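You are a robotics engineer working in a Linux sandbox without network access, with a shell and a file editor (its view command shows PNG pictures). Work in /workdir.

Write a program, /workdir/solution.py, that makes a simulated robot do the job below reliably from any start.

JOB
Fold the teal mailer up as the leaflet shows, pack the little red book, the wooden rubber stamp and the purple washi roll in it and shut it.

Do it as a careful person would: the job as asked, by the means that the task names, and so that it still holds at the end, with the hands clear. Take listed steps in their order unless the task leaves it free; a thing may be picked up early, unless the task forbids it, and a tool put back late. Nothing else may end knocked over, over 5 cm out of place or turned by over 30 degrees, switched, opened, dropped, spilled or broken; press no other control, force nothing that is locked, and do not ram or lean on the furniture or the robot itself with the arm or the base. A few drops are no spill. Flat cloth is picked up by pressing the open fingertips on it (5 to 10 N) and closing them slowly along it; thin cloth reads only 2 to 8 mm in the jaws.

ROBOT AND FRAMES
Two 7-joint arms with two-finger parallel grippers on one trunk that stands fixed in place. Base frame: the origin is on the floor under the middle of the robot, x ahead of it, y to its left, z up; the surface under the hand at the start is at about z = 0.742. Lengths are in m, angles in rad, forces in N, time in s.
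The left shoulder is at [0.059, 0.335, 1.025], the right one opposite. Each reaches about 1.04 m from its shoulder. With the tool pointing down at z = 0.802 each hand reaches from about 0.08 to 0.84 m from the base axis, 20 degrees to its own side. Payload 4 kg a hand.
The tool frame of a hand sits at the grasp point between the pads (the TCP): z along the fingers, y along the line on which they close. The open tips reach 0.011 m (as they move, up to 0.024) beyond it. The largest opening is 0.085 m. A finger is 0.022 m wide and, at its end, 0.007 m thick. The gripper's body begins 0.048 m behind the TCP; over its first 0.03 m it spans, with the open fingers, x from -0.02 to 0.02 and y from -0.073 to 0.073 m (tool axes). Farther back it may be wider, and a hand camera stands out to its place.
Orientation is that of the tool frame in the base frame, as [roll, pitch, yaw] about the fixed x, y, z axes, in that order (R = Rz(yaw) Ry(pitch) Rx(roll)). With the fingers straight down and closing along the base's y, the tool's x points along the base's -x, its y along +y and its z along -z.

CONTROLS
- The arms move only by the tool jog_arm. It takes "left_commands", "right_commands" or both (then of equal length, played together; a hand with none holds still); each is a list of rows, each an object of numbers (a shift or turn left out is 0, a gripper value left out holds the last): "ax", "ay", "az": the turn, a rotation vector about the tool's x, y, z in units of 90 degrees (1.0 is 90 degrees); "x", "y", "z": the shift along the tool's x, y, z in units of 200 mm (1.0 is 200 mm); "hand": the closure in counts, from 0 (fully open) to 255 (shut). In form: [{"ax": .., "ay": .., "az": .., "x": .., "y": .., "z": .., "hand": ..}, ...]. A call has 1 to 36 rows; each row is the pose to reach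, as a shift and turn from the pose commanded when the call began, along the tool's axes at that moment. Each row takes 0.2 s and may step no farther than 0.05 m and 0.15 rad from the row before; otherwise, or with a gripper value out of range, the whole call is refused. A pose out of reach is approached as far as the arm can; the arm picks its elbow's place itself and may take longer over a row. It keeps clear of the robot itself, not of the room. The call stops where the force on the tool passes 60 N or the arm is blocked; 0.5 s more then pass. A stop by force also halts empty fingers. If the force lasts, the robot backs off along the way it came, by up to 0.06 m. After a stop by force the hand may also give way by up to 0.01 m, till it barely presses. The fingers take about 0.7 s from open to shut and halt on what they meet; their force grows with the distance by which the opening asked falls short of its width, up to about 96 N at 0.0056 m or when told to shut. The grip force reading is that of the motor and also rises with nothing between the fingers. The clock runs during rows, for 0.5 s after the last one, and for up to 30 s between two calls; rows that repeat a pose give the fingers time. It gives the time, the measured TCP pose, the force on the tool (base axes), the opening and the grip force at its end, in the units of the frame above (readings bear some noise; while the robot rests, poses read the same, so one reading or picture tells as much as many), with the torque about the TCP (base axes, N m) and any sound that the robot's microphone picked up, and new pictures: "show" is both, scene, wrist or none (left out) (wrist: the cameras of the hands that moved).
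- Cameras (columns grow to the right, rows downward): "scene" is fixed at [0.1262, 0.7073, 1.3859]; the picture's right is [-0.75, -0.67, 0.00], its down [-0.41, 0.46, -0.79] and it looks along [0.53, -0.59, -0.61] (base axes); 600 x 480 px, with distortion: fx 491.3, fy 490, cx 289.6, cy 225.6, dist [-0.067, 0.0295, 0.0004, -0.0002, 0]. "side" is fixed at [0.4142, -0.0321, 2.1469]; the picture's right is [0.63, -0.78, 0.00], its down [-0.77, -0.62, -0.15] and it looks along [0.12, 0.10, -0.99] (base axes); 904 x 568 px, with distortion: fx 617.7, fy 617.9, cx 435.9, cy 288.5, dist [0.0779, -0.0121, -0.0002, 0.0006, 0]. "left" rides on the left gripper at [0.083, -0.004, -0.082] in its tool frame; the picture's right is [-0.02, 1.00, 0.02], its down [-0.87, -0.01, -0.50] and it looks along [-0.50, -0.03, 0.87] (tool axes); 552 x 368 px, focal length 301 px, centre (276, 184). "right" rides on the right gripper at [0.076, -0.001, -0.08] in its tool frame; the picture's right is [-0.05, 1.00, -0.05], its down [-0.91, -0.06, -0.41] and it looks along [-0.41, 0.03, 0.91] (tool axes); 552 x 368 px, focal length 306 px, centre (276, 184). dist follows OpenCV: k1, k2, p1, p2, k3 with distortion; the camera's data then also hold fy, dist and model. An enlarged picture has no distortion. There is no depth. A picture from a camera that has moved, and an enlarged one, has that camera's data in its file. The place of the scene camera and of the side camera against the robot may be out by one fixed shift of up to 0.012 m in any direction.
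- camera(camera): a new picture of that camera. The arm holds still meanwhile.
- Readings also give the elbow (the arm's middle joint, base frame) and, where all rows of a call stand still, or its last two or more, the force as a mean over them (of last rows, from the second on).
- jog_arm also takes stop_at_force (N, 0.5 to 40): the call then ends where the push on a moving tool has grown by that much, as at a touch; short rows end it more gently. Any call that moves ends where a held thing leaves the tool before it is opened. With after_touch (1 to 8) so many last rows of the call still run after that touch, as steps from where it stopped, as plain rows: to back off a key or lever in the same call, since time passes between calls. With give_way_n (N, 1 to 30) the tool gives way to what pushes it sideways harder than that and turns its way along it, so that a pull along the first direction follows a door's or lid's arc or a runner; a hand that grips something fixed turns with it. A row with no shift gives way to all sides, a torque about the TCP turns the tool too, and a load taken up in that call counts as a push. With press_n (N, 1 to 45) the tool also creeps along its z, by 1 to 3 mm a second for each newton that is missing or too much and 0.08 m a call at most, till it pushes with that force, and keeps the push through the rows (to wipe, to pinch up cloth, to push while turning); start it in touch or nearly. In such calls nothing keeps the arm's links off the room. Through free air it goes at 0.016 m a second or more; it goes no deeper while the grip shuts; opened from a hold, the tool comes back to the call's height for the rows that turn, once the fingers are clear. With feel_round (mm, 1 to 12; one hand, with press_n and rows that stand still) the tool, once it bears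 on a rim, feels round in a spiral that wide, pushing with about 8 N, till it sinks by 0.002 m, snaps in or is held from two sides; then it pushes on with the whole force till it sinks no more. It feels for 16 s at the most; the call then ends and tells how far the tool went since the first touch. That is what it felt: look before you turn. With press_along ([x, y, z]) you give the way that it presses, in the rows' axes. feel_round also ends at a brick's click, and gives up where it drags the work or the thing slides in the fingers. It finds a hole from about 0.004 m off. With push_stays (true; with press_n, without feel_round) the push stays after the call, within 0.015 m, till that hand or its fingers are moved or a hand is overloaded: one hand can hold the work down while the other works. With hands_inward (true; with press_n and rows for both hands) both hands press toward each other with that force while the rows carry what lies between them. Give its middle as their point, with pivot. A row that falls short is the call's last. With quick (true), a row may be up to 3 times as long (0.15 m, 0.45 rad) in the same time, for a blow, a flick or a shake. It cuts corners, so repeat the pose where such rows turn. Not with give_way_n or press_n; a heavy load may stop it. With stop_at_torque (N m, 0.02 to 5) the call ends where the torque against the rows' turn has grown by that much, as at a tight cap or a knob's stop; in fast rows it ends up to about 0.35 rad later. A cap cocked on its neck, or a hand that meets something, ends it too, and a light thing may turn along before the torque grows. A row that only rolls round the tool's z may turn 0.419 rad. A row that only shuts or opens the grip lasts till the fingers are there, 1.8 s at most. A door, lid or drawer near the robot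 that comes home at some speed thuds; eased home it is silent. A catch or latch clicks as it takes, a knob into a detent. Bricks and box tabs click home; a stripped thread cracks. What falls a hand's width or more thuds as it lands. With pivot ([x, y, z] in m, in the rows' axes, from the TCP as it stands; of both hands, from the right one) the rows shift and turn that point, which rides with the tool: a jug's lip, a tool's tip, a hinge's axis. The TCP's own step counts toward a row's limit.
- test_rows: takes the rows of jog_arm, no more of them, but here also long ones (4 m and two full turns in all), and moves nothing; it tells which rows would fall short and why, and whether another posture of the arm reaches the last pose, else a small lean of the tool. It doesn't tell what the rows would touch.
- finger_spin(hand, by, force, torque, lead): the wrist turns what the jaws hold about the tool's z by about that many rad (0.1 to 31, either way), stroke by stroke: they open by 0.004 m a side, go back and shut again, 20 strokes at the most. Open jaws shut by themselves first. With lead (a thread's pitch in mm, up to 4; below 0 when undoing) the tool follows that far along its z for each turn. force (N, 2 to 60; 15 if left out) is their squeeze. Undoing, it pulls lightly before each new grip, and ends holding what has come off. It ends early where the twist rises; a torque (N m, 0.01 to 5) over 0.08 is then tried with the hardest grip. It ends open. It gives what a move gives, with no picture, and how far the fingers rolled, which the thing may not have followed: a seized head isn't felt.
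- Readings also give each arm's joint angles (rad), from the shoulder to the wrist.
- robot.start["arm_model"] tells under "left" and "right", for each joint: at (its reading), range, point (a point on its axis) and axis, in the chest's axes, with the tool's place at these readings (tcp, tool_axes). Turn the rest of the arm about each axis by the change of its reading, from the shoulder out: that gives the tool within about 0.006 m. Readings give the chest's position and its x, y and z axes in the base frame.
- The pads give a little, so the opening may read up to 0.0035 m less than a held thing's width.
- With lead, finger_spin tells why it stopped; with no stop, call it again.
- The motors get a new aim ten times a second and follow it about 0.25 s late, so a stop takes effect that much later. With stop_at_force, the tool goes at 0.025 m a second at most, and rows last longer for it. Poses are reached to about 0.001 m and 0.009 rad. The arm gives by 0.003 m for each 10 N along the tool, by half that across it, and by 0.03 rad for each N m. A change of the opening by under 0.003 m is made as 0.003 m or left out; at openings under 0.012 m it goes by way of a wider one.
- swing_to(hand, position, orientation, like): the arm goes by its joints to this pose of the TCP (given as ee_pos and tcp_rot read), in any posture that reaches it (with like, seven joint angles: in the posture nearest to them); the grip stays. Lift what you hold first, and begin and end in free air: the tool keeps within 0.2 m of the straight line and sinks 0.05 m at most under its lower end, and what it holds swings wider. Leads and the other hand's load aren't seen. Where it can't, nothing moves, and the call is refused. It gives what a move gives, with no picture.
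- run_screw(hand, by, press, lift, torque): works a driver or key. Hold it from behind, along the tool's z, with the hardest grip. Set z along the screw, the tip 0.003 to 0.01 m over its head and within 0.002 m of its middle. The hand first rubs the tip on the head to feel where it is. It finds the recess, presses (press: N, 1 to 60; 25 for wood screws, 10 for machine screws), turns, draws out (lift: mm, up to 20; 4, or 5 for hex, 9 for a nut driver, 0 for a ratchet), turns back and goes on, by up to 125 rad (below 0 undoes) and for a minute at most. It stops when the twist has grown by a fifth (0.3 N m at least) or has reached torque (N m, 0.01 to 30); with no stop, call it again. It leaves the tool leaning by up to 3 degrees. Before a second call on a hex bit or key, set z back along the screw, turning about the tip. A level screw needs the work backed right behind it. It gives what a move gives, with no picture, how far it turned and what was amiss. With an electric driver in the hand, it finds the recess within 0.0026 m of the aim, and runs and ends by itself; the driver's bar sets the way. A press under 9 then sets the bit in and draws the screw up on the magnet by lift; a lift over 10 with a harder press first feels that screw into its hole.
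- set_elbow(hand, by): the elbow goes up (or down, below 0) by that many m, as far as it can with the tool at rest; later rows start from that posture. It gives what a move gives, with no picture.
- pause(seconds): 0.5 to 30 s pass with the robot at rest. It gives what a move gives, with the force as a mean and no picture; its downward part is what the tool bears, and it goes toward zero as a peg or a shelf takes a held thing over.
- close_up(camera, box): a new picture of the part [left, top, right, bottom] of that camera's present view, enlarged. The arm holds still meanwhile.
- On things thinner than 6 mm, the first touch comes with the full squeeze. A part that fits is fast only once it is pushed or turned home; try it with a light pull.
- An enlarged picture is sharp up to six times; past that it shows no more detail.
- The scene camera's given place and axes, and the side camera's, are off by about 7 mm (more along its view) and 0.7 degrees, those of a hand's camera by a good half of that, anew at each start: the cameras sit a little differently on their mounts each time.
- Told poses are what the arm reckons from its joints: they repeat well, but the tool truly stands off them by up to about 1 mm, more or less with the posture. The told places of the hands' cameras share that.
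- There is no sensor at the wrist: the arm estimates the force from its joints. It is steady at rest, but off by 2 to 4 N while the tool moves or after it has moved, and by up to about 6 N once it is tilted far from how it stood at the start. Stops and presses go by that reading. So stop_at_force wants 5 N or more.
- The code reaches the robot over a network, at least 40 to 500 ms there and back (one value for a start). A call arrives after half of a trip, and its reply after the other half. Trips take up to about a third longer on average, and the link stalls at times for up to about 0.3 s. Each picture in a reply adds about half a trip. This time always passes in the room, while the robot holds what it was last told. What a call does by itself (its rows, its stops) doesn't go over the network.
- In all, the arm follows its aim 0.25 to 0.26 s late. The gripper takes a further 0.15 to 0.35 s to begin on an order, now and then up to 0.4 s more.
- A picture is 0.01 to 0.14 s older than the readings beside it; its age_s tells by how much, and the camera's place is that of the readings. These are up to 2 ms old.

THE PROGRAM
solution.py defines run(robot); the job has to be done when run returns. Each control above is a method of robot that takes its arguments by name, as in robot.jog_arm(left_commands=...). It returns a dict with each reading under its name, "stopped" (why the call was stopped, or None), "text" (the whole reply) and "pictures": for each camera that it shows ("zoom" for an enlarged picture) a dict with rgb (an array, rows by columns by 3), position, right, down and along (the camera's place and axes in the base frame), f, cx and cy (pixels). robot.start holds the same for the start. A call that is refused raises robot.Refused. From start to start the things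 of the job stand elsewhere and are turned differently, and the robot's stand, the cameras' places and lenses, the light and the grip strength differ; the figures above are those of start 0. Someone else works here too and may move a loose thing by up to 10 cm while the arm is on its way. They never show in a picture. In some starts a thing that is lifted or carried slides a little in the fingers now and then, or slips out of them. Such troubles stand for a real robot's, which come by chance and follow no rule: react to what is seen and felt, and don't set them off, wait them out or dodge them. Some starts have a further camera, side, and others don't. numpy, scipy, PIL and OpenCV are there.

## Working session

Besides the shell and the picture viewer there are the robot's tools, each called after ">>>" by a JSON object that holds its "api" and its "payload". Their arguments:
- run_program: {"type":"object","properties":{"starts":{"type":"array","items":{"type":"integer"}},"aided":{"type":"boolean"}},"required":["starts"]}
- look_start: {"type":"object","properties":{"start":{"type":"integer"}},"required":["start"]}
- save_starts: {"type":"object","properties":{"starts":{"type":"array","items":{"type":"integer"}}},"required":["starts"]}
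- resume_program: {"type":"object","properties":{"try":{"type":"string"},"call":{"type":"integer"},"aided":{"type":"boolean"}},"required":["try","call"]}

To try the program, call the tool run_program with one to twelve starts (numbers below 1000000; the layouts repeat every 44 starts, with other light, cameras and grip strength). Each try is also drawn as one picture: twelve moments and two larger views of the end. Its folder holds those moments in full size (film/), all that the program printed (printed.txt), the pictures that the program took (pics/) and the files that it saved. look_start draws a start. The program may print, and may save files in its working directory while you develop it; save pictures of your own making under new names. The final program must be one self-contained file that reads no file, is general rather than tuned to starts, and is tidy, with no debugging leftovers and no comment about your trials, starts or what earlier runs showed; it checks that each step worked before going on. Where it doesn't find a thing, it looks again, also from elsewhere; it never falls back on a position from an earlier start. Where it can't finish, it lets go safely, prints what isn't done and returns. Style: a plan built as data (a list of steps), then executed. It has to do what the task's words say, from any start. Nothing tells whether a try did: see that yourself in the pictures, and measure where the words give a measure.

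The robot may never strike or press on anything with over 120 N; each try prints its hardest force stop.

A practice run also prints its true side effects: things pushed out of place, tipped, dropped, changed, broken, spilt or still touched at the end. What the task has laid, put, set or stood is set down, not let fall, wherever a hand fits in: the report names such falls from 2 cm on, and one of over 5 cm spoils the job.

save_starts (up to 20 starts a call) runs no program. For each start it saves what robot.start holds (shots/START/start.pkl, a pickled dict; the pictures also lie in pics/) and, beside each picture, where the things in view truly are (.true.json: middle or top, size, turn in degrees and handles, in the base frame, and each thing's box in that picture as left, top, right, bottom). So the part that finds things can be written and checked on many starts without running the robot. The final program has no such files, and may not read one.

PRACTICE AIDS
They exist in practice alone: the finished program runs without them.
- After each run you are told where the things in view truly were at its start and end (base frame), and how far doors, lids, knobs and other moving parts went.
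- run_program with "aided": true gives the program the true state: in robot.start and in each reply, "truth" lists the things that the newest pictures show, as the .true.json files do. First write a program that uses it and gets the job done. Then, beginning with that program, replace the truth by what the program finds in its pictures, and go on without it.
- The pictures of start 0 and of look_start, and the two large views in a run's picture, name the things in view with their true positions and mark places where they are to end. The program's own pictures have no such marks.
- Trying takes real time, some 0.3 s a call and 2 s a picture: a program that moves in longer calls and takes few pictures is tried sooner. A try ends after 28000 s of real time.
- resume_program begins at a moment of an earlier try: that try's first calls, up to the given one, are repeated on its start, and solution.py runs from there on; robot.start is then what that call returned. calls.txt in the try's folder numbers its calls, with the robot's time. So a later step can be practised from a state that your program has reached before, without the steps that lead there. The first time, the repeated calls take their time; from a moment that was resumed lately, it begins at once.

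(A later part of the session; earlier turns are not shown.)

```bash
cd /workdir && cat src/d_fold.py
```

```text
# ---------------------------------------------------------------- ways of handling card

def moved(pose, by):
    return pose._replace(tcp=pose.tcp + by)


def drawn_back(pose, by):
    return moved(pose, -by * pose.rotation[:, 2])


def travel(job, height=130, **goals):
    """Up, across and down to a pose, with one hand or both."""
    paths = {}
    for hand, goal in goals.items():
        now = job.hands.asked(hand)
        paths[hand] = [pose._replace(tcp=pose.tcp + Z * max(0, height - tips_of(pose)[2])) for pose in (now, goal)] + [goal]
    job.hands.go_freely(paths)


def travel_round(job, **goals):
    """Up, out to the hand's own side where it has room to turn, and in and down to a pose."""
    paths = {}
    for hand, goal in goals.items():
        raised = [pose._replace(tcp=pose.tcp + Z * max(0, 100 - tips_of(pose)[2])) for pose in (job.hands.asked(hand), goal)]
        aside = [pose._replace(tcp=pose.tcp + SIDE[hand] * Y * max(0, 230 - SIDE[hand] * (pose.tcp - 60 * pose.rotation[:, 2])[1])) for pose in raised]
        paths[hand] = [raised[0], *aside, raised[1], goal]
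    job.hands.go_freely(paths)


def over(spot, rotation, width, height):
    """The pose with the lowest edge of the fingertips at this height over a spot."""
    lowest = HALF_FINGER * abs(rotation[2, 0]) + (width / 2 + TIP) * abs(rotation[2, 1])
    return tips_at((*spot, height + lowest), rotation, width)


def press(job, hand, force):
    """Lower a hand that is in touch, or nearly, till it bears down with this force."""
    for _ in range(6):
        missing = force - job.hands.force(hand)[2]
        if missing < 4:
            return
        job.hands.go(hand, job.hands.shifted(hand, -Z * min(8, 0.45 * missing)), step=4)


def hold_down(job, hand, force):
    """Press the fingertips, which stand a little over the card, down on it."""
    pose = job.hands.asked(hand)
    job.hands.go(hand, over(tips_of(pose)[:2], pose.rotation, pose.width, CARD - 0.4 * force), step=5)
    press(job, hand, force)
    job.look()


def let_go(job, hand, height=15):
    hands = job.hands
    sunk = hands.tips(hand)[2] - tips_of(hands.asked(hand))[2]
    hands.go(hand, hands.shifted(hand, Z * (sunk + height)), step=12)


def pad_at(point, toward, rotation, width):
    """The pose that puts the end of the pad which faces this way at the point."""
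    across = rotation[:, 1] * np.sign(rotation[:, 1] @ toward)
    return tips_at(point + across * width / 2, rotation, width)


class Edge(namedtuple("Edge", "panel spot inward rotation width")):
    """Where a pad takes a flat panel by a cut edge, and how the hand stands for it."""

    def pad(self, point):
        return pad_at(point, self.inward, self.rotation, self.width)

    def beside(self, gap, height):
        return self.pad(np.append(self.spot, height) - self.inward * gap)


def lift_by_edge(job, hand, edge, push, angle):
    """Press a pad against a cut edge, raise the panel by it and let it sink back as far as it will."""
    hands, inward = job.hands, edge.inward
    hands.go(hand, edge.beside(6, -0.8), edge.beside(3, -0.8), step=5)
    free, depth, given = hands.force(hand), -3.0, 0.0
    for _ in range(8):
        missing = push - (free - hands.force(hand)) @ inward
        if missing < 1 or given > 18:
            break
        press(job, OTHER[hand], 40)
        depth += np.clip(0.9 * missing, 2, 7)
        hands.go(hand, edge.beside(-depth, -0.8), step=3)
        given = depth + (hands.tips(hand) - tips_of(hands.asked(hand))) @ inward
    crease = job.mailer.crease(edge.panel, edge.spot)
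    crease = crease._replace(point=crease.point + inward * given)
    contact = np.append(edge.spot, -0.5) + inward * depth
    way = [(0, a) for a in spread(1, angle, 3)] + [(5, angle - 7), (15, angle - 17), (30, angle - 27)]
    hands.go(hand, *[edge.pad(crease.carry(contact - inward * away, a)) for away, a in way], step=15)


def start_crease(job, hand, edge, on_floor, push, angle, enough):
    """While the other hand holds the floor down, lift a flat panel till it stays far enough up for a finger to get behind it."""
    hands, other = job.hands, OTHER[hand]
    travel(job, 100, **{hand: edge.beside(8, 15), other: on_floor})
    hold_down(job, other, 40)
    place = job.mailer.origin.copy()
    for attempt in range(5):
        with suppress(Failed):
            lift_by_edge(job, hand, edge, push, angle + 4 * (attempt > 0))
        job.mailer.bend[edge.panel] = 2 * enough
        lifted = job.stands(edge.panel, enough, 70)
        slid = np.linalg.norm(job.mailer.origin - place) > 16
        if slid or hands.force(other)[2] < 20:
            let_go(job, other)
            hands.go_freely({other: [on_floor]})
            hold_down(job, other, 40)
            place = job.mailer.origin.copy()
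        if lifted:
            return
        push *= 0.7 if slid or push > 20 else 1.3
        travel(job, 100, **{hand: edge.beside(8, 15)})
    raise Failed(f"the {edge.panel} wall would not lift")


def against(crease, angle, radius, rotation):
    """The pose in which the shut fingertips bear on a panel's back."""
    ahead = crease.ahead(angle)
    stand_out = max(finger_stands_out(rotation, s * rotation[:, 1], ahead) for s in (1, -1))
    return tips_at(crease.back_face(angle, radius) - ahead * stand_out, rotation)


def behind_edge(crease, angle, radius, overlap):
    """Where a pad's end is that overlaps a rising panel's edge, and bears on its back once it is past upright."""
    if angle < 90:
        return crease.back_face(angle, radius) - overlap * Z
    return crease.back_face(angle, radius - overlap)


def crease_down(job, hand, pose_at, angle, last):
    """Press a wall over, slowly as the card yields, and keep it there till its crease has set."""
    hands = job.hands
    for _ in range(16):
        if np.linalg.norm(hands.force(hand)) < 32:
            angle = min(angle + 5, last)
        hands.go(hand, pose_at(angle), step=1.5, rest=2)
        if angle == last:
            break
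    hands.go(hand, pose_at(angle), rest=25)


def hold_front_wall(job, hand):
    """Take the mailer by its front wall, from the other hand if that holds it."""
    hands, other, s = job.hands, OTHER[hand], SIDE[hand]

    def astride(width):
        return tips_at((-59.7, 42 * s, 45), stance(90 * s, (-1, 25 * s)), width)

    ready = moved(astride(44), -5 * X)
    if job.holder:
        travel_round(job, **{hand: ready})
    else:
        hands.go(hand, moved(ready, (-70, 120 * s, 90)), moved(ready, (-40, 0, 60)), moved(ready, 40 * Z), ready)
    hands.go(hand, *map(astride, spread(40, 0.7, 5)), rest=4)
    if job.holder:
        hands.go(other, hands.shifted(other, width=30), rest=4)
    hands.go(hand, hands.shifted(hand, -4 * Z))
    job.holder = hand
    job.look()


def leave_front_wall(job):
    hands, hand = job.hands, job.holder
    hands.go(hand, hands.shifted(hand, 3 * Z), hands.shifted(hand, 3 * Z, 30), rest=4)
    hands.go(hand, hands.shifted(hand, 45 * Z), hands.shifted(hand, (-70, 0, 70)), hands.shifted(hand, (-70, 170 * SIDE[hand], 90)))
    job.holder = None


# ---------------------------------------------------------------- the folds

FACING = 20


def square_up(job):
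    """Push the flat blank by two corners till it faces the robot, within easy reach and clear of the tray."""
    hands, mailer = job.hands, job.mailer
    x, y, z = mailer.origin
    goal = np.array([max(425, min(x - 22, job.tray[0] - 75)), max(np.clip(y, 210, 270), job.tray[1] + 355), z])
    for _ in range(3):
        start, yaw = mailer.origin.copy(), mailer.yaw
        if abs(FACING - yaw) < 3 and np.all(np.abs(goal - start) < (12, 20, 99)):
            return
        stages = [Mailer(start + (goal - start) * part, yaw + (FACING - yaw) * part) for part in spread(0, 1, 0.1)]
        ready, paths = {}, {}
        for hand, s in SIDE.items():
            inward = X * np.sign(stages[5].from_base(stages[6].to_base((0, 158 * s, 0)))[0])
            rotation = stance(0, 16 * inward[:2])
            pushing = over((-72 * inward[0], 159 * s), rotation, 0, -0.5)
            ready[hand] = moved(pushing, (-6 * inward[0], 5 * s, 15))
            path = [moved(ready[hand], -15 * Z)]
            path += [Pose(mailer.from_base(stage.to_base(pushing.tcp)), turn(Z, stage.yaw - yaw) @ rotation, 0) for stage in stages]
            paths[hand] = path + [moved(path[-1], 5 * (s * Y - inward) + up * Z) for up in (0, 50)]
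        travel(job, 60, **ready)
        hands.go_together(paths, step=12)
        mailer.origin, mailer.yaw = goal.copy(), FACING
        job.look(slid=10)
    if abs(FACING - mailer.yaw) > 8:
        raise Failed("the blank would not turn")


def raise_front(job):
    hands, mailer = job.hands, job.mailer
    edge = Edge("front", (-132, -30), X, stance(-90, (-7, 0)), 45)
    start_crease(job, "right", edge, over((42, 12), stance(90, (0, 32)), 0, 10), 17, 65, 14)
    crease, start = mailer.crease("front", edge.spot), mailer.bend["front"]

    def push(angle, away=0):
        part = np.interp(angle, (40, 100), (0, 1))
        tip = behind_edge(crease, angle, 70, 12) - X * away - Y * 12 * part
        return pad_at(tip, X, stance(-90, (-7, -17 * part)), edge.width)

    hands.go("right", push(start, 14), push(start, 3), *[push(a) for a in spread(start, 150, 6)], step=20)
    crease_down(job, "right", push, 150, 175)
    hands.go("right", *[push(a) for a in spread(165, 65, 10)])
    mailer.bend.update({"front": 92, "left front ear": -44, "right front ear": -44})
    job.check("front", 72, 110)


def straighten(job):
    """A slippery blank turns while its front wall is bent: turn it back by that wall."""
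    let_go(job, "left")
    if abs(job.mailer.yaw - FACING) > 3.5:
        job.hands.go("left", job.hands.shifted("left", (40, 60, 100)), job.hands.shifted("left", (60, 200, 120)))
        job.hands.go("right", job.hands.shifted("right", (-40, 0, 80)))
        job.look("front")
        hold_front_wall(job, "right")
        slide_mailer(job, *job.mailer.origin[:2], FACING, 0)
        leave_front_wall(job)


def raise_back(job):
    hands, mailer = job.hands, job.mailer
    inward = np.array([-cos(19), -sin(19), 0])
    edge = Edge("back", (234.5, 103), inward, stance(109, -7 * inward[:2]), 45)
    start_crease(job, "left", edge, over((-15, 5), stance(180, (-10, -15)), 0, 10), 12, 56, 5)
    crease, start = mailer.crease("back", edge.spot), mailer.bend["back"] + 0.6 * mailer.bend["lid"]

    def push(angle, away=0, up=0):
        part = np.interp(angle, (25, 70), (0, 1))
        tip = behind_edge(crease, angle, 172, 14) + (away, 0, up)
        return pad_at(tip, inward, stance(109 - 19 * part, (7, 2 + 23 * part)), edge.width)

    hands.go("left", push(start, 16), push(start, 4), *[push(a) for a in spread(start, 98, 4)], step=20, rest=12)
    hands.go("left", *[push(a) for a in spread(90, 56, 8)], push(56, 25, 30))
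    mailer.bend["back"] = 44
    job.check("back", 30, 70)


def overfold_back(job):
    hands, mailer = job.hands, job.mailer
    crease, start = mailer.crease("back", (0, 10)), mailer.bend["back"] + 0.7 * mailer.bend["lid"]

    def leaning(angle):
        return stance(90, (np.interp(angle, (40, 100, 130, 160), (-5, 20, 20, 0)), 10))

    def by_flap(angle, away=(0, 0, 0)):
        return tips_at(behind_edge(crease, angle, 251, 18) + BACKING * X + away, leaning(angle))

    def on_back(angle, radius):
        return against(crease, angle, radius, leaning(angle))

    let_go(job, "right")
    travel(job, 100, right=over((0, -172), stance(-90, (0, -30)), 70, 10), left=by_flap(start, (30, 110, -50)))
    hold_down(job, "right", 25)
    hands.go("left", by_flap(start, (30, 0, 0)), *[by_flap(a) for a in spread(start, 90, 6)],
             *[on_back(a, 233) for a in spread(96, 126, 6)], on_back(128, 140), on_back(128, 60))
    crease_down(job, "left", lambda angle: on_back(angle, 60), 135, 180)
    hands.go("left", *[on_back(a, 60) for a in spread(165, 125, 10)], on_back(120, 140), *[on_back(a, 233) for a in spread(116, 68, 8)],
             moved(on_back(68, 233), 210 * Y))
    mailer.bend.update({"front": 85, "back": 98, "lid": -6, "left back ear": -45, "right back ear": -45})
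    let_go(job, "right")
    job.check("back", 70, 118, "lid", "left back ear", "right back ear")


def slide_mailer(job, x, y, yaw, from_tray):
    """Slide the mailer by its front wall to where both arms have room at its sides."""
    hands, mailer = job.hands, job.mailer
    held = hands.asked(job.holder)
    hands.go(job.holder, moved(held, 4 * Z))
    mailer.origin[:2], mailer.yaw = (x, max(y, job.tray[1] + from_tray)), yaw
    hands.go(job.holder, moved(held, 4 * Z), moved(held, 4 * Z), held, step=12)
    job.look()


def at_ear(hand, wall, angle, radius=44):
    """The pose in which the side of the shut fingers bears on an ear, low down."""
    s, outward = SIDE[hand], PANELS[wall].out
    crease = Crease(59 * outward + 95 * s * Y + 27 * Z, s * Y, -outward)
    lean = np.interp(angle, (0, 120), (-12, -10) if wall == "back" else (14, 5))
    return against(crease, angle, radius, stance(12 * s, (lean, 54 * s)))


def fold_ear(job, hand, wall):
    """Sweep an ear round till it lies against its wall, so that it springs back to square."""
    hands, name = job.hands, f"{hand} {wall} ear"
    way = [(0, 85), (-34, 88), (-50, 68), (-40, 50), *[(a, np.interp(a, (-30, 120), (47, 40))) for a in spread(-30, 176, 8)]]
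    back = [*[(a, 40) for a in spread(166, 76, 10)], (30, 90)]
    for _ in range(2):
        hands.go(hand, *[at_ear(hand, wall, *place) for place in way], step=20, rest=22)
        hands.go(hand, *[at_ear(hand, wall, *place) for place in back])
        job.mailer.bend[name] = 97
        if job.stands(name, 60, 130):
            return
    raise Failed(f"the {name} would not stay in")


def fold_ears(job, hand):
    outside = at_ear(hand, "back", 15, 100)
    travel_round(job, **{hand: outside})
    job.look()
    if job.mailer.bend["back"] > 85:
        inside = [tips_at((x, 84 * SIDE[hand], 42), outside.rotation) for x in (15, 54, 30)]
        job.hands.go(hand, *inside, outside, step=20)
        job.mailer.bend["back"] = 83
        job.look()
    fold_ear(job, hand, "back")
    fold_ear(job, hand, "front")


def square_back_wall(job, hand):
    """Folding its ears leaves the back wall leaning out: push it upright again by a wing of the lid."""
    s = SIDE[hand]

    def push(angle):
        return pad_at(job.mailer.bent(back=angle).spot(hand + " wing", (208, 132 * s, 0)), -X, stance(90 * s, (0, 35 * s)), 45)

    travel_round(job, **{hand: moved(push(68), 60 * s * Y)})
    job.look()
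    job.hands.go(hand, *[push(a) for a in spread(68, 89, 3)], rest=2)
    job.hands.go(hand, push(82), moved(push(82), 60 * s * Y))
    job.mailer.bend["back"] = 89
    job.check("back", 78, 100)


def behind_side_wall(mailer, hand, angle):
    """The pose in which the back of the inner finger bears on the free edge of a rising side wall."""
    s = SIDE[hand]
    rotation = stance(0, (0, s * np.interp(angle, (45, 75), (38, 20))))
    edge = mailer.crease(hand + " outer", (-20, 0)).back_face(angle, 153)
    overlap = np.interp(angle, (40, 80), (25, 18))
    tip = edge + overlap * rotation[:, 2] - s * BACKING * rotation[:, 1]
    return pad_at(tip, s * Y, rotation, np.interp(angle, (25, 70), (0, 75)))


def raise_side(job, hand):
    """Tip the mailer by its front wall, so that a finger gets under the side wall, and swing the wall up."""
    hands, mailer, s = job.hands, job.mailer, SIDE[hand]
    far_edge, under = Crease(-98.2 * s * Y, s * Y, Z), behind_side_wall(mailer, hand, 12.5)
    beside = moved(under, 25 * s * Y)
    travel_round(job, **{hand: moved(beside, 25 * Z)})
    for angle in (7, 10, 13):
        job.look()
        held = hands.asked(job.holder)
        level, tipped = (Pose(far_edge.carry(held.tcp + 4 * Z, a), turn(X, s * a) @ held.rotation, held.width) for a in (0, angle))
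        hands.go_together({job.holder: [level, tipped], hand: [moved(beside, 25 * Z), beside, beside, under]}, step=8)
        caught = s * (hands.tips(hand) - tips_of(under))[1] > 3
        if caught:
            hands.go(hand, beside, step=8)
        hands.go(job.holder, level, held, step=4)
        if not caught:
            break
    else:
        raise Failed(f"the finger does not get under the {hand} wall")
    hands.go(hand, *[behind_side_wall(mailer, hand, a) for a in spread(15, 90, 4)])
    mailer.bend.update({hand + " outer": 85, hand + " top": 6, hand + " inner": 6})
    job.check(hand + " outer", 55, 115)


def roll_side(job, hand):
    """Bend the inner wall over with one finger, pinch it to the outer wall and press its tabs home."""
    hands, mailer, s = job.hands, job.mailer, SIDE[hand]

    def roll(angle):
        inner = Crease(np.array([-20, s * np.interp(angle, (0, 120), (98.2, 91.6)), np.interp(angle, (60, 140), (79, 75.5))]), Z, -s * Y)
        lean = np.interp(angle, (90, 150), (20, -7))
        rotation = stance(0, (np.interp(angle, (0, 80), (0, -8)), lean * s))
        ahead = inner.ahead(angle)
        tip = inner.back_face(angle, 61) - ahead * finger_stands_out(rotation, s * rotation[:, 1], ahead)
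        return pad_at(tip, s * Y, rotation, (100 - s * tip[1]) / cos(lean) - 37 * sin(min(lean, 0)) if angle > 80 else 75)

    pinch = tips_at((-20, 97 * s, 21), stance(0, (-8, -7 * s)), 10)
    guide = pad_at((-10, 92.5 * s, 19), s * Y, stance(0, (-20, 0)), 13.5)
    home, rolled = hands.clicks + 2, {hand + " top": 90, hand + " inner": 90}
    hands.go(hand, *map(roll, spread(10, 90, 8)), *map(roll, spread(94, 144, 4)), step=20)
    for force in (22, 32, 42):
        hands.go(hand, *map(roll, spread(147, 180, 3)), pinch, rest=5)
        job.lock({"front": 90, **{f"{hand} {part}": 90 for part in ("outer", "front ear", "back ear")}, hand + " top": 73, hand + " inner": 107})
        job.look()
        hands.go(hand, pinch._replace(width=guide.width), rest=3)
        hands.go(hand, guide, moved(guide, -12 * Z), step=2)
        press(job, hand, force)
        hands.go(hand, hands.asked(hand), rest=4)
        hands.go(hand, guide, guide._replace(width=35), rest=4)
        if hands.clicks >= home:
            break
    hands.go(hand, hands.shifted(hand, 70 * Z), tips_at((-40, 240 * s, 120), stance(0, (0, 15 * s))), step=25)
    mailer.bend.update(rolled)
    if hands.clicks < home:
        job.check(hand + " inner", 75, 120)
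    job.lock(rolled)
    job.look()
```

```bash
cd /workdir && cat src/f_shut.py; sed -n 25,80p src/b_see.py; cat dev/b2
```

```text
# ---------------------------------------------------------------- shutting

LID = PANELS["flap"].hinge[0] - PANELS["lid"].hinge[0]
TUCKED = 122


def fold_wing(job, hand):
    """Roll a wing round with one finger and pinch it toward the lid, so that it springs back to square."""
    hands, mailer, s, name = job.hands, job.mailer, SIDE[hand], hand + " wing"
    crease = mailer.crease(name, (188, 0))
    rotation = turn(Y, 90 - mailer.bend["back"] - mailer.bend["lid"]) @ stance(90 * s, (0, 55 * s))
    back = rotation[:, 1] * np.sign(rotation[:, 1] @ crease.up)

    def roll(angle, radius=None):
        ahead = crease.ahead(angle)
        tip = crease.back_face(angle, radius or np.interp(angle, (80, 150), (48, 32))) - ahead * finger_stands_out(rotation, back, ahead)
        width = (tip - crease.point) @ crease.up + CARD / 2 + np.interp(angle, (95, 125), (14, 0)) if angle > 90 else 64
        return pad_at(tip, -crease.up, rotation, width)

    travel_round(job, **{hand: moved(roll(-20), 70 * s * Y)})
    job.look()
    for _ in range(2):
        hands.go(hand, *map(roll, spread(-20, 100, 8)), *map(roll, spread(105, 160, 5)), step=20, rest=24)
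        hands.go(hand, *map(roll, spread(150, 70, 8)), roll(40, 110))
        mailer.bend[name] = 93
        if job.stands(name, 84, 120):
            return
    job.check(name, 78, 120)


def at_flap(mailer, hand, width, **bends):
    """Where a hand is that has the tuck flap between its fingers, from the side."""
    s, state = SIDE[hand], mailer.bent(**bends)
    along = state.crease("flap").along(state.bend["flap"])
    camera, fingers = s * Y * sin(18) - along * cos(18), -s * Y * cos(18) - along * sin(18)
    return tips_at(state.spot("flap", (293, 60 * s, CARD / 2)), np.column_stack([camera, np.cross(fingers, camera), fingers]), width)


def hold_flap(job, hand):
    """Take the lid by its tuck flap, from the other hand if that holds it."""
    hands, mailer = job.hands, job.mailer
    astride = at_flap(mailer, hand, 60)
    hands.go_freely({hand: [drawn_back(astride, 100), drawn_back(astride, 50)]})
    job.look()
    hands.go(hand, *[at_flap(mailer, hand, width) for width in spread(60, 0.7, 6)], step=20, rest=4)
    if job.holder:
        leave_flap(job, 30, 0)
    job.holder = hand
    job.look()


def leave_flap(job, width, spring):
    """Give the flap room to spring back, and draw the fingers off over its corner, away from the wing."""
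    hands, hand, crease, angle = job.hands, job.holder, job.mailer.crease("flap"), job.mailer.bend["flap"]
    free = hands.shifted(hand, -spring * crease.ahead(angle), width + 2 * spring)
    hands.go(hand, *[hands.shifted(hand, width=width)] * 6, free, rest=4)
    hands.go(hand, *[moved(drawn_back(free, by), min(by, 20) * crease.along(angle)) for by in (8, 16, 24, 40, 100)])
    job.holder = None


def back_the_box(job, hand, y, z, lean):
    """Set the shut fingers against the back wall, so that the box cannot slide away."""
    s = SIDE[hand]
    backing = tips_at((72, y, z), stance(8, lean))
    job.hands.go_freely({hand: [moved(backing, (20, 200 * s - backing.tcp[1], 110)), moved(backing, (20, 140 * s - backing.tcp[1], 0)), moved(backing, 20 * X)]})
    job.look()
    job.hands.go(hand, backing, step=8)


def stop_backing(job, hand):
    s, backing = SIDE[hand], job.hands.asked(hand)
    job.hands.go(hand, moved(backing, 12 * X), moved(backing, (20, 140 * s - backing.tcp[1], 0)), moved(backing, (20, 200 * s - backing.tcp[1], 110)))


def fold_flap(job):
    """Bend the flap and the lid together, so that their creases balance and do not shove the box."""
    mailer, start = job.mailer, job.mailer.bend["lid"]
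    job.lock({"back": 90.5})
    back_the_box(job, "left", 80, 30, (3, 54))
    stages = [dict(flap=flap, lid=np.interp(flap, (0, 16, 88), (start, min(start + 14, 16), 16))) for flap in spread(0, 88, 4)]
    job.hands.go("right", *[moved(at_flap(mailer, "right", 0.7, **bends), -Z) for bends in stages], rest=5)
    if job.hands.width("right") < CARD / 2:
        raise Failed("the tuck flap slipped out of the fingers")
    mailer.bend.update(lid=15, flap=89)
    stop_backing(job, "left")
    job.check("lid", 0, 35, "flap")


def astride_ridge(mailer, radius, y, lid, flap, slack=0):
    """Where the left hand is that has one fingertip on the tuck flap, this far from its crease, and one on the lid."""
    state, rotation = mailer.bent(lid=lid, flap=flap), stance(90, (min(12, 48 - lid), 0))
    on_flap, inward = state.crease("flap", (0, y)).back_face(flap, radius), state.crease("lid").ahead(lid)
    width = (state.crease("lid").back_face(lid, 0) - on_flap) @ inward / (rotation[:, 1] @ inward)
    return pad_at(on_flap, X, rotation, width + slack)


def take_ridge(job):
    """The left hand takes the lid over by its bent edge, which frees the right to back the box."""
    hands, mailer = job.hands, job.mailer
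    astride = astride_ridge(mailer, 36, -20, mailer.bend["lid"], mailer.bend["flap"], 8)
    hands.go_freely({"left": [moved(astride, (0, 190, 50)), moved(astride, 50 * Z), moved(astride, 15 * Z)]})
    hands.go("left", astride, step=5)
    leave_flap(job, 10, 4)
    job.check("lid", -10, 35, "flap")
    back_the_box(job, "right", -30, 50, (17, -40))


def lower_ridge(job, goal):
    """Lower the lid toward this angle and squeeze the flap in, from wherever the fingertip bears on it now."""
    hands, mailer = job.hands, job.mailer
    tip = hands.tips("left") - hands.asked("left").rotation[:, 1] * hands.width("left") / 2
    crease = mailer.crease("flap", (0, tip[1]))
    offset = np.array([crease.out, crease.up]) @ (tip - crease.point)
    radius, lid, flap = np.linalg.norm(offset), mailer.bend["lid"], bearing(offset) + 2
    slack = hands.width("left") - astride_ridge(mailer, radius, tip[1], lid, flap).width
    last = min(goal, np.degrees(np.arccos((radius + 9) / LID)))
    parts = {angle: ramp(angle, lid, max(42, lid + 4)) for angle in spread(lid, max(last, lid + 4), 1.5)}
    hands.go("left", *[astride_ridge(mailer, radius, tip[1], angle, flap + (TUCKED - flap) * part, slack * (1 - part)) for angle, part in parts.items()], rest=2)
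    if np.linalg.norm(hands.force("left")) > 22:
        raise Failed("the lid is caught on the way down")
    mailer.bend.update(lid=last, flap=TUCKED - 3)
    job.check("lid", last - 15, last + 15, "flap")


def tuck_flap_in(job):
    """Bring the flap's edge in behind the front wall. One finger then stays over that wall as a guide while the other lowers the lid."""
    hands, mailer, y = job.hands, job.mailer, job.hands.tips("left")[1]

    def guiding(lid):
        guide, on_lid = np.array([np.interp(lid, (66, 84), (-57, -65)), y, 81]), mailer.crease("lid", (0, y)).back_face(lid, 61)
        span = on_lid - guide
        return pad_at(guide, X, stance(90, (-bearing(span[::2]), 0)), np.linalg.norm(span))

    lower_ridge(job, 44)
    lower_ridge(job, 67)
    hands.go("left", *map(guiding, spread(68, 89, 1.5)), step=3)
    stop_backing(job, "right")
    mailer.bend.update(lid=87, flap=92)
    job.check("flap", 80, 120)


def press_lid_home(job):
    hands, above = job.hands, over((-40, 0), stance(90), 0, 100)
    hands.go("left", hands.shifted("left", 30 * Z), above, rest=4)
    hands.go("left", moved(above, -35 * Z), step=5, rest=14)
    home = hands.tips("left")[2] < 76
    job.mailer.bend.update(lid=90, flap=90)
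    hands.go("left", above, moved(above, (0, 100, 100)), step=15)
    if not home:
        raise Failed("the lid does not go all the way down")
    job.check("lid", 85, 97, "flap")
        self.focal, self.centre = picture["f"], np.array([picture["cx"], picture["cy"]]) - 0.5
        self.told_place = self.place = np.array(picture["position"]) * 1000
        self.told_axes = self.axes = np.array([picture[axis] for axis in ("right", "down", "along")])
        rgb = np.ascontiguousarray(picture["rgb"], np.float32)
        if picture.get("dist") is not None:
            lens, plain = (np.array([[self.focal, 0, self.centre[0]], [0, f, self.centre[1]], [0, 0, 1]]) for f in (picture["fy"], self.focal))
            rgb = cv2.undistort(rgb, lens, np.array(picture["dist"], float), None, plain)
        self.rgb = cv2.GaussianBlur(rgb, (0, 0), 0.7)
        self.size = np.array(rgb.shape[1::-1])

    def correct(self, error):
        """Allow for the shift and turn by which the camera sits off its told place."""
        self.place = self.told_place + error[:3] @ self.told_axes
        self.axes = turn(error[3:]).T @ self.told_axes

    def pixels(self, points):
        seen = (points - self.place) @ self.axes.T
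        return np.where(seen[..., 2:] > 10, self.focal * seen[..., :2] / np.maximum(seen[..., 2:], 10) + self.centre, -99)

    def shows(self, points):
        pixels = self.pixels(points)
        return np.all((pixels > 2) & (pixels < self.size - 3), axis=-1)

    def blocked(self, points):
        """Whether the robot may be in the way of each line of sight."""
        centres, sights = self.arms[:, :3] - self.place, points - self.place
        along = unit(sights) @ centres.T
        abreast = np.clip(along, 0, np.linalg.norm(sights, axis=1, keepdims=True))
        gap = np.sum(centres ** 2, axis=1) - self.arms[:, 3] ** 2
        return np.any((gap > 0) & (gap - 2 * abreast * along + abreast ** 2 < 0), axis=1)

    def card_evidence(self):
        """Far points all over the picture, and for each how much speaks for card on the way there."""
        pixels = np.stack(np.meshgrid(*[np.arange(8, size - 4, 18) for size in self.size]), axis=-1).reshape(-1, 2)
        points = self.place + 900 * np.column_stack([(pixels - self.centre) / self.focal, np.ones(len(pixels))]) @ self.axes
        evidence = teal(self.colours(points[None])[0]) - 0.5
        return points, evidence * ((evidence > 0) | ~self.blocked(points))

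    def colours(self, points):
        """The colours at a two-way array of points."""
        pixels = np.clip(self.pixels(points), -9, 9999).astype(np.float32)
        return cv2.remap(self.rgb, pixels, None, cv2.INTER_LINEAR, borderMode=cv2.BORDER_REPLICATE)


def level_grid(middle, reach, step):
    """Points of a level square; x grows with the column and y with the row."""
    across = np.arange(-reach, reach + step / 2, step)
    return np.asarray(middle, float) + across[None, :, None] * X + across[:, None, None] * Y


def find_blank(view, height):
    """Match the flat blank's outline against the teal on the table. Gives the match, 0 to 1, and the mailer."""
    step, grid = 5.0, level_grid((520, 200, height), 800, 5.0)
    evidence = ((teal(view.colours(grid)) - 0.3) * view.shows(grid)).astype(np.float32)
    best = 0, None
    for yaw in range(-180, 180, 3):
#!/usr/bin/env python3
# dev/b2 [last] | dev/b2 RUN first [last]
import sys,glob,base64,pickle,py_compile,os
os.chdir('/workdir'); a=sys.argv[1:]; state=''; first=0; last=99
if len(a)==1: last=int(a[0])
if len(a)>=2:
    r=a[0].split(':'); d=glob.glob(f'runs/{int(r[0]):03d}_start'+(r[1] if len(r)>1 else '*'))[0]; first=int(a[1]); last=int(a[2]) if len(a)>2 else 99
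    raw=open(glob.glob(f'{d}/**/state_{first:02d}.pkl',recursive=True)[0],'rb').read(); state=base64.b64encode(raw).decode()
    print('resume',os.path.basename(d),'call',pickle.loads(raw)['calls'])
s='\n'.join(open(f).read().rstrip('\n')+'\n' for f in sorted(glob.glob('src/*.py')))
open('solution.py','w').write(s+f'\nDEV_STATE={state!r}\nDEV_FIRST={first}\nDEV_LAST={last}\nDEV_SIDE={"SIDE" in os.environ}\n'+open('dev/harness.py').read()); py_compile.compile('solution.py',doraise=True)
```

```bash
cd /workdir && cat > dev/final <<'E'
#!/usr/bin/env python3
import glob,os,py_compile,ast,re,collections
os.chdir('/workdir')
s='\n'.join(open(f).read().rstrip('\n')+'\n' for f in sorted(glob.glob('src/*.py')))
open('solution.py','w').write(s); py_compile.compile('solution.py',doraise=True)
t=ast.parse(s)
words=collections.Counter(re.findall(r'\w+',s))
for n in ast.walk(t):
    if isinstance(n,(ast.FunctionDef,ast.ClassDef)) and words[n.name]<2: print('unused def',n.name)
    if isinstance(n,ast.FunctionDef):
        st={x.id for x in ast.walk(n) if isinstance(x,ast.Name) and isinstance(x.ctx,ast.Store)}|{a.arg for a in n.args.args}
        ld={x.id for x in ast.walk(n) if isinstance(x,ast.Name) and isinstance(x.ctx,ast.Load)}
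        if st-ld-{'_','self'}: print('unused local',n.name,st-ld-{'_','self'})
for n in t.body:
    if isinstance(n,ast.Assign):
        for x in ast.walk(n):
            if isinstance(x,ast.Name) and isinstance(x.ctx,ast.Store) and words[x.id]<2: print('unused global',x.id)
print(len(s.splitlines()),'lines', max(map(len,s.splitlines())),'max width', sum(len(l)>140 for l in s.splitlines()),'over 140')
E
chmod +x dev/final; dev/final; python3 -m pyflakes solution.py 2>&1 | head; grep -n -i "truth\|DEV_\|open(" solution.py; dev/tt '045*' 31 32 x,lid,flap | head -60
```

```text
unused def run
1663 lines 163 max width 12 over 140
python3.13: No module named pyflakes
045:45 [31] 0,43,117 0,66,119 -2,90,90 [32] 0,92,90
045:48 [31] 0,43,116 0,64,121 -2,87,93 [32] 0,92,90
045:51 [31] 0,42,117 1,64,119 -1,87,92 [32] -0,92,90
045:58 [31] 0,43,115 0,64,118 -2,88,92 [32] -0,91,90
045:59 [31] 0,44,116 1,65,118 -2,88,92 [32] 0,92,90
045:60 [31] 0,41,114 2,65,114 -3,87,92 [32] 0,92,90
045:61 [31] 0,44,116 0,65,118 0,88,92 [32] 0,92,90
045:62 [31] 0,42,116 2,64,116 0,86,93 [32] -0,92,90
045:63 [31] 0,40,114 0,62,118 -4,87,92 [32] -0,92,90
045:64 [31] 0,40,120 -2,63,120 -1,88,92 [32] -0,92,90
045:66 [31] 0,43,117 -0,65,118 -2,87,93 [32] -0,92,90
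045:67 [31] 0,43,114 -0,64,119 -0,87,93 [32] -1,92,90
```

>>> {"api": "run_program", "payload": {"starts": [88,90,91,93,94,96,97,98,99,100,109,112]}}

```text
start 88: the program ran to its end; ended at 777 s after 454 calls; force stops 0; side effects: none; picture: runs/046_start88/film.png
truly, at the start (base frame, m): teal mailer middle [0.489, 0.172, 0.743], turned -82.0 degrees; little red book middle [0.691, -0.164, 0.755], turned -112.0 degrees; teal mailer inside top [0.493, 0.172, 0.745], turned -82.0 degrees; wooden rubber stamp middle [0.609, -0.157, 0.756], turned -76.0 degrees; purple washi roll middle [0.526, -0.159, 0.755], turned 110.0 degrees; teal mailer front wall middle [0.395, 0.159, 0.743], turned to -0.0 degrees (shut 90.0, open 0.0); order board middle [0.607, -0.17, 0.748], turned -82.0 degrees; teal mailer left front ear middle [0.38, 0.28, 0.743], turned to -0.0 degrees (shut 90.0, open 0.0); teal mailer right front ear middle [0.412, 0.039, 0.743], turned to -0.0 degrees (shut 90.0, open 0.0); teal mailer left outer wall middle [0.471, 0.306, 0.743], turned to -0.0 degrees (shut 90.0, open 0.0); teal mailer right outer wall middle [0.507, 0.038, 0.743], turned to -0.0 degrees (shut 90.0, open 0.0); teal mailer back wall middle [0.584, 0.185, 0.743], turned to -0.0 degrees (shut 90.0, open 0.0); teal mailer right inner wall middle [0.518, -0.04, 0.743], turned to 0.0 degrees (shut 90.0, open 0.0); teal mailer left wall top middle [0.466, 0.345, 0.743], turned to 0.0 degrees (shut 90.0, open 0.0); teal mailer right wall top middle [0.513, -0.001, 0.743], turned to 0.0 degrees (shut 90.0, open 0.0); teal mailer left back ear middle [0.567, 0.305, 0.743], turned to 0.0 degrees (shut 90.0, open 0.0)
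truly, at the end (base frame, m): teal mailer middle [0.54, 0.203, 0.743], turned -91.0 degrees; little red book middle [0.54, 0.252, 0.752], turned -4.0 degrees; teal mailer inside top [0.544, 0.203, 0.745], turned -91.0 degrees; wooden rubber stamp middle [0.516, 0.173, 0.753], turned -93.0 degrees; purple washi roll middle [0.563, 0.168, 0.752], turned 132.0 degrees; teal mailer left wall top middle [0.542, 0.298, 0.816], turned to 88.6 degrees (shut 90.0, open 0.0); teal mailer right wall top middle [0.538, 0.108, 0.816], turned to 85.5 degrees (shut 90.0, open 0.0); teal mailer left lid wing middle [0.541, 0.289, 0.791], turned to 92.9 degrees (shut 90.0, open 0.0); teal mailer lid middle [0.54, 0.203, 0.818], turned to 86.8 degrees (shut 90.0, open 0.0); teal mailer left front ear middle [0.509, 0.299, 0.779], turned to 89.5 degrees (shut 90.0, open 0.0); teal mailer right back ear middle [0.57, 0.107, 0.778], turned to 89.5 degrees (shut 90.0, open 0.0); teal mailer left inner wall middle [0.542, 0.294, 0.78], turned to 90.8 degrees (shut 90.0, open 0.0); teal mailer left outer wall middle [0.542, 0.301, 0.78], turned to 89.6 degrees (shut 90.0, open 0.0); teal mailer right lid wing middle [0.538, 0.118, 0.791], turned to 93.3 degrees (shut 90.0, open 0.0); teal mailer right outer wall middle [0.538, 0.104, 0.78], turned to 89.6 degrees (shut 90.0, open 0.0); teal mailer left back ear middle [0.574, 0.297, 0.778], turned to 89.5 degrees (shut 90.0, open 0.0)
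truly, parts that move: teal mailer front wall turns from 90 (shut) to 0 (open) degrees: -0 at the start, -0 to 161.5 on the way, 89.4 at the end; teal mailer left front ear turns from 90 (shut) to 0 (open) degrees: -0 at the start, -78.7 to 172 on the way, 89.5 at the end; teal mailer right front ear turns from 90 (shut) to 0 (open) degrees: -0 at the start, -78.7 to 168.7 on the way, 89.5 at the end; teal mailer left outer wall turns from 90 (shut) to 0 (open) degrees: -0 at the start, -0 to 90.4 on the way, 89.6 at the end; teal mailer right outer wall turns from 90 (shut) to 0 (open) degrees: -0 at the start, -0 to 90.3 on the way, 89.6 at the end; teal mailer back wall turns from 90 (shut) to 0 (open) degrees: -0 at the start, -0 to 151.9 on the way, 90.8 at the end; teal mailer right inner wall turns from 90 (shut) to 0 (open) degrees: 0 at the start, 0 to 109.5 on the way, 93.9 at the end; teal mailer left wall top turns from 90 (shut) to 0 (open) degrees: 0 at the start, 0 to 99.3 on the way, 88.6 at the end
The mailer is folded, packed and shut.

start 90: the program ran to its end; ended at 675 s after 377 calls; force stops 0; side effects: none; picture: runs/046_start90/film.png
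truly, at the start (base frame, m): teal mailer middle [0.419, 0.356, 0.742], turned -47.0 degrees; little red book middle [0.657, -0.078, 0.754], turned -87.0 degrees; teal mailer inside top [0.422, 0.359, 0.744], turned -47.0 degrees; wooden rubber stamp middle [0.58, -0.057, 0.755], turned -4.0 degrees; purple washi roll middle [0.468, -0.072, 0.755], turned 87.0 degrees; teal mailer back wall middle [0.489, 0.422, 0.742], turned to -0.0 degrees (shut 90.0, open 0.0); teal mailer lid middle [0.558, 0.485, 0.742], turned to -0.0 degrees (shut 90.0, open 0.0); teal mailer left lid wing middle [0.48, 0.569, 0.742], turned to 0.0 degrees (shut 90.0, open 0.0); teal mailer left back ear middle [0.405, 0.509, 0.742], turned to 0.0 degrees (shut 90.0, open 0.0); order board middle [0.568, -0.068, 0.747], turned -87.0 degrees; teal mailer tuck flap middle [0.624, 0.547, 0.742], turned to -0.0 degrees (shut 90.0, open 0.0); teal mailer right lid wing middle [0.636, 0.401, 0.742], turned to 0.0 degrees (shut 90.0, open 0.0); teal mailer right back ear middle [0.571, 0.331, 0.742], turned to 0.0 degrees (shut 90.0, open 0.0); teal mailer left outer wall middle [0.327, 0.455, 0.742], turned to -0.0 degrees (shut 90.0, open 0.0); teal mailer left wall top middle [0.3, 0.485, 0.742], turned to 0.0 degrees (shut 90.0, open 0.0); teal mailer right outer wall middle [0.511, 0.257, 0.742], turned to -0.0 degrees (shut 90.0, open 0.0)
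truly, at the end (base frame, m): teal mailer middle [0.498, 0.224, 0.742], turned -91.0 degrees; little red book middle [0.498, 0.27, 0.751], turned 179.0 degrees; teal mailer inside top [0.502, 0.224, 0.744], turned -91.0 degrees; wooden rubber stamp middle [0.472, 0.199, 0.752], turned 90.0 degrees; purple washi roll middle [0.524, 0.195, 0.752], turned 116.0 degrees; teal mailer left wall top middle [0.499, 0.319, 0.815], turned to 89.0 degrees (shut 90.0, open 0.0); teal mailer right wall top middle [0.497, 0.129, 0.815], turned to 87.7 degrees (shut 90.0, open 0.0); teal mailer left lid wing middle [0.5, 0.309, 0.786], turned to 94.4 degrees (shut 90.0, open 0.0); teal mailer lid middle [0.498, 0.224, 0.813], turned to 91.5 degrees (shut 90.0, open 0.0); teal mailer right back ear middle [0.529, 0.128, 0.777], turned to 89.5 degrees (shut 90.0, open 0.0); teal mailer left front ear middle [0.466, 0.319, 0.778], turned to 89.5 degrees (shut 90.0, open 0.0); teal mailer left inner wall middle [0.499, 0.315, 0.779], turned to 90.4 degrees (shut 90.0, open 0.0); teal mailer left outer wall middle [0.499, 0.322, 0.779], turned to 89.6 degrees (shut 90.0, open 0.0); teal mailer right outer wall middle [0.497, 0.125, 0.779], turned to 89.6 degrees (shut 90.0, open 0.0); order board middle [0.568, -0.068, 0.747], turned -87.0 degrees; teal mailer right lid wing middle [0.499, 0.139, 0.786], turned to 93.8 degrees (shut 90.0, open 0.0)
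truly, parts that move: teal mailer back wall turns from 90 (shut) to 0 (open) degrees: -0 at the start, -0 to 163.2 on the way, 90.8 at the end; teal mailer lid turns from 90 (shut) to 0 (open) degrees: -0 at the start, -26.5 to 91.5 on the way, 91.5 at the end; teal mailer left lid wing turns from 90 (shut) to 0 (open) degrees: 0 at the start, 0 to 161.5 on the way, 94.4 at the end; teal mailer left back ear turns from 90 (shut) to 0 (open) degrees: 0 at the start, -78.8 to 165.3 on the way, 89.5 at the end; teal mailer tuck flap turns from 90 (shut) to 0 (open) degrees: -0 at the start, -0.8 to 118.8 on the way, 88.1 at the end; teal mailer right lid wing turns from 90 (shut) to 0 (open) degrees: 0 at the start, 0 to 160.9 on the way, 93.8 at the end; teal mailer right back ear turns from 90 (shut) to 0 (open) degrees: 0 at the start, -78.8 to 162.5 on the way, 89.5 at the end; teal mailer left outer wall turns from 90 (shut) to 0 (open) degrees: -0 at the start, -0 to 90.4 on the way, 89.6 at the end
The mailer is folded, packed and shut.

start 91: the program ran to its end; ended at 648 s after 380 calls; force stops 0; side effects: none; picture: runs/046_start91/film.png
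truly, at the start (base frame, m): teal mailer middle [0.447, 0.3, 0.739], turned -115.0 degrees; little red book middle [0.57, -0.097, 0.751], turned -175.0 degrees; teal mailer inside top [0.451, 0.298, 0.74], turned -115.0 degrees; wooden rubber stamp middle [0.481, -0.113, 0.752], turned 85.0 degrees; purple washi roll middle [0.397, -0.117, 0.752], turned 18.0 degrees; teal mailer left back ear middle [0.584, 0.369, 0.739], turned to 0.0 degrees (shut 90.0, open 0.0); teal mailer left wall top middle [0.522, 0.457, 0.739], turned to 0.0 degrees (shut 90.0, open 0.0); teal mailer left outer wall middle [0.505, 0.421, 0.739], turned to -0.0 degrees (shut 90.0, open 0.0); teal mailer left inner wall middle [0.539, 0.493, 0.739], turned to 0.0 degrees (shut 90.0, open 0.0); order board middle [0.491, -0.119, 0.744], turned -88.0 degrees; teal mailer left lid wing middle [0.667, 0.322, 0.739], turned to 0.0 degrees (shut 90.0, open 0.0); teal mailer back wall middle [0.534, 0.258, 0.739], turned to -0.0 degrees (shut 90.0, open 0.0); teal mailer left front ear middle [0.414, 0.45, 0.739], turned to -0.0 degrees (shut 90.0, open 0.0); teal mailer lid middle [0.618, 0.218, 0.739], turned to -0.0 degrees (shut 90.0, open 0.0); folded red t-shirt middle [0.649, -0.32, 0.767]; folded red t-shirt middle [0.655, -0.314, 0.747]
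truly, at the end (base frame, m): teal mailer middle [0.494, 0.199, 0.739], turned -89.0 degrees; little red book middle [0.495, 0.247, 0.748], turned -2.0 degrees; teal mailer inside top [0.498, 0.199, 0.74], turned -89.0 degrees; wooden rubber stamp middle [0.468, 0.17, 0.749], turned 91.0 degrees; purple washi roll middle [0.519, 0.169, 0.749], turned 48.0 degrees; teal mailer left wall top middle [0.492, 0.294, 0.812], turned to 86.0 degrees (shut 90.0, open 0.0); teal mailer right wall top middle [0.496, 0.103, 0.812], turned to 87.6 degrees (shut 90.0, open 0.0); teal mailer left lid wing middle [0.494, 0.285, 0.782], turned to 91.7 degrees (shut 90.0, open 0.0); teal mailer lid middle [0.495, 0.199, 0.81], turned to 91.5 degrees (shut 90.0, open 0.0); teal mailer right back ear middle [0.528, 0.104, 0.774], turned to 89.5 degrees (shut 90.0, open 0.0); teal mailer left front ear middle [0.46, 0.293, 0.774], turned to 89.5 degrees (shut 90.0, open 0.0); teal mailer left inner wall middle [0.493, 0.29, 0.776], turned to 93.4 degrees (shut 90.0, open 0.0); teal mailer left outer wall middle [0.492, 0.297, 0.776], turned to 89.6 degrees (shut 90.0, open 0.0); teal mailer right outer wall middle [0.496, 0.1, 0.776], turned to 89.6 degrees (shut 90.0, open 0.0); teal mailer right lid wing middle [0.497, 0.113, 0.782], turned to 93.4 degrees (shut 90.0, open 0.0); teal mailer right inner wall middle [0.496, 0.107, 0.776], turned to 91.8 degrees (shut 90.0, open 0.0)
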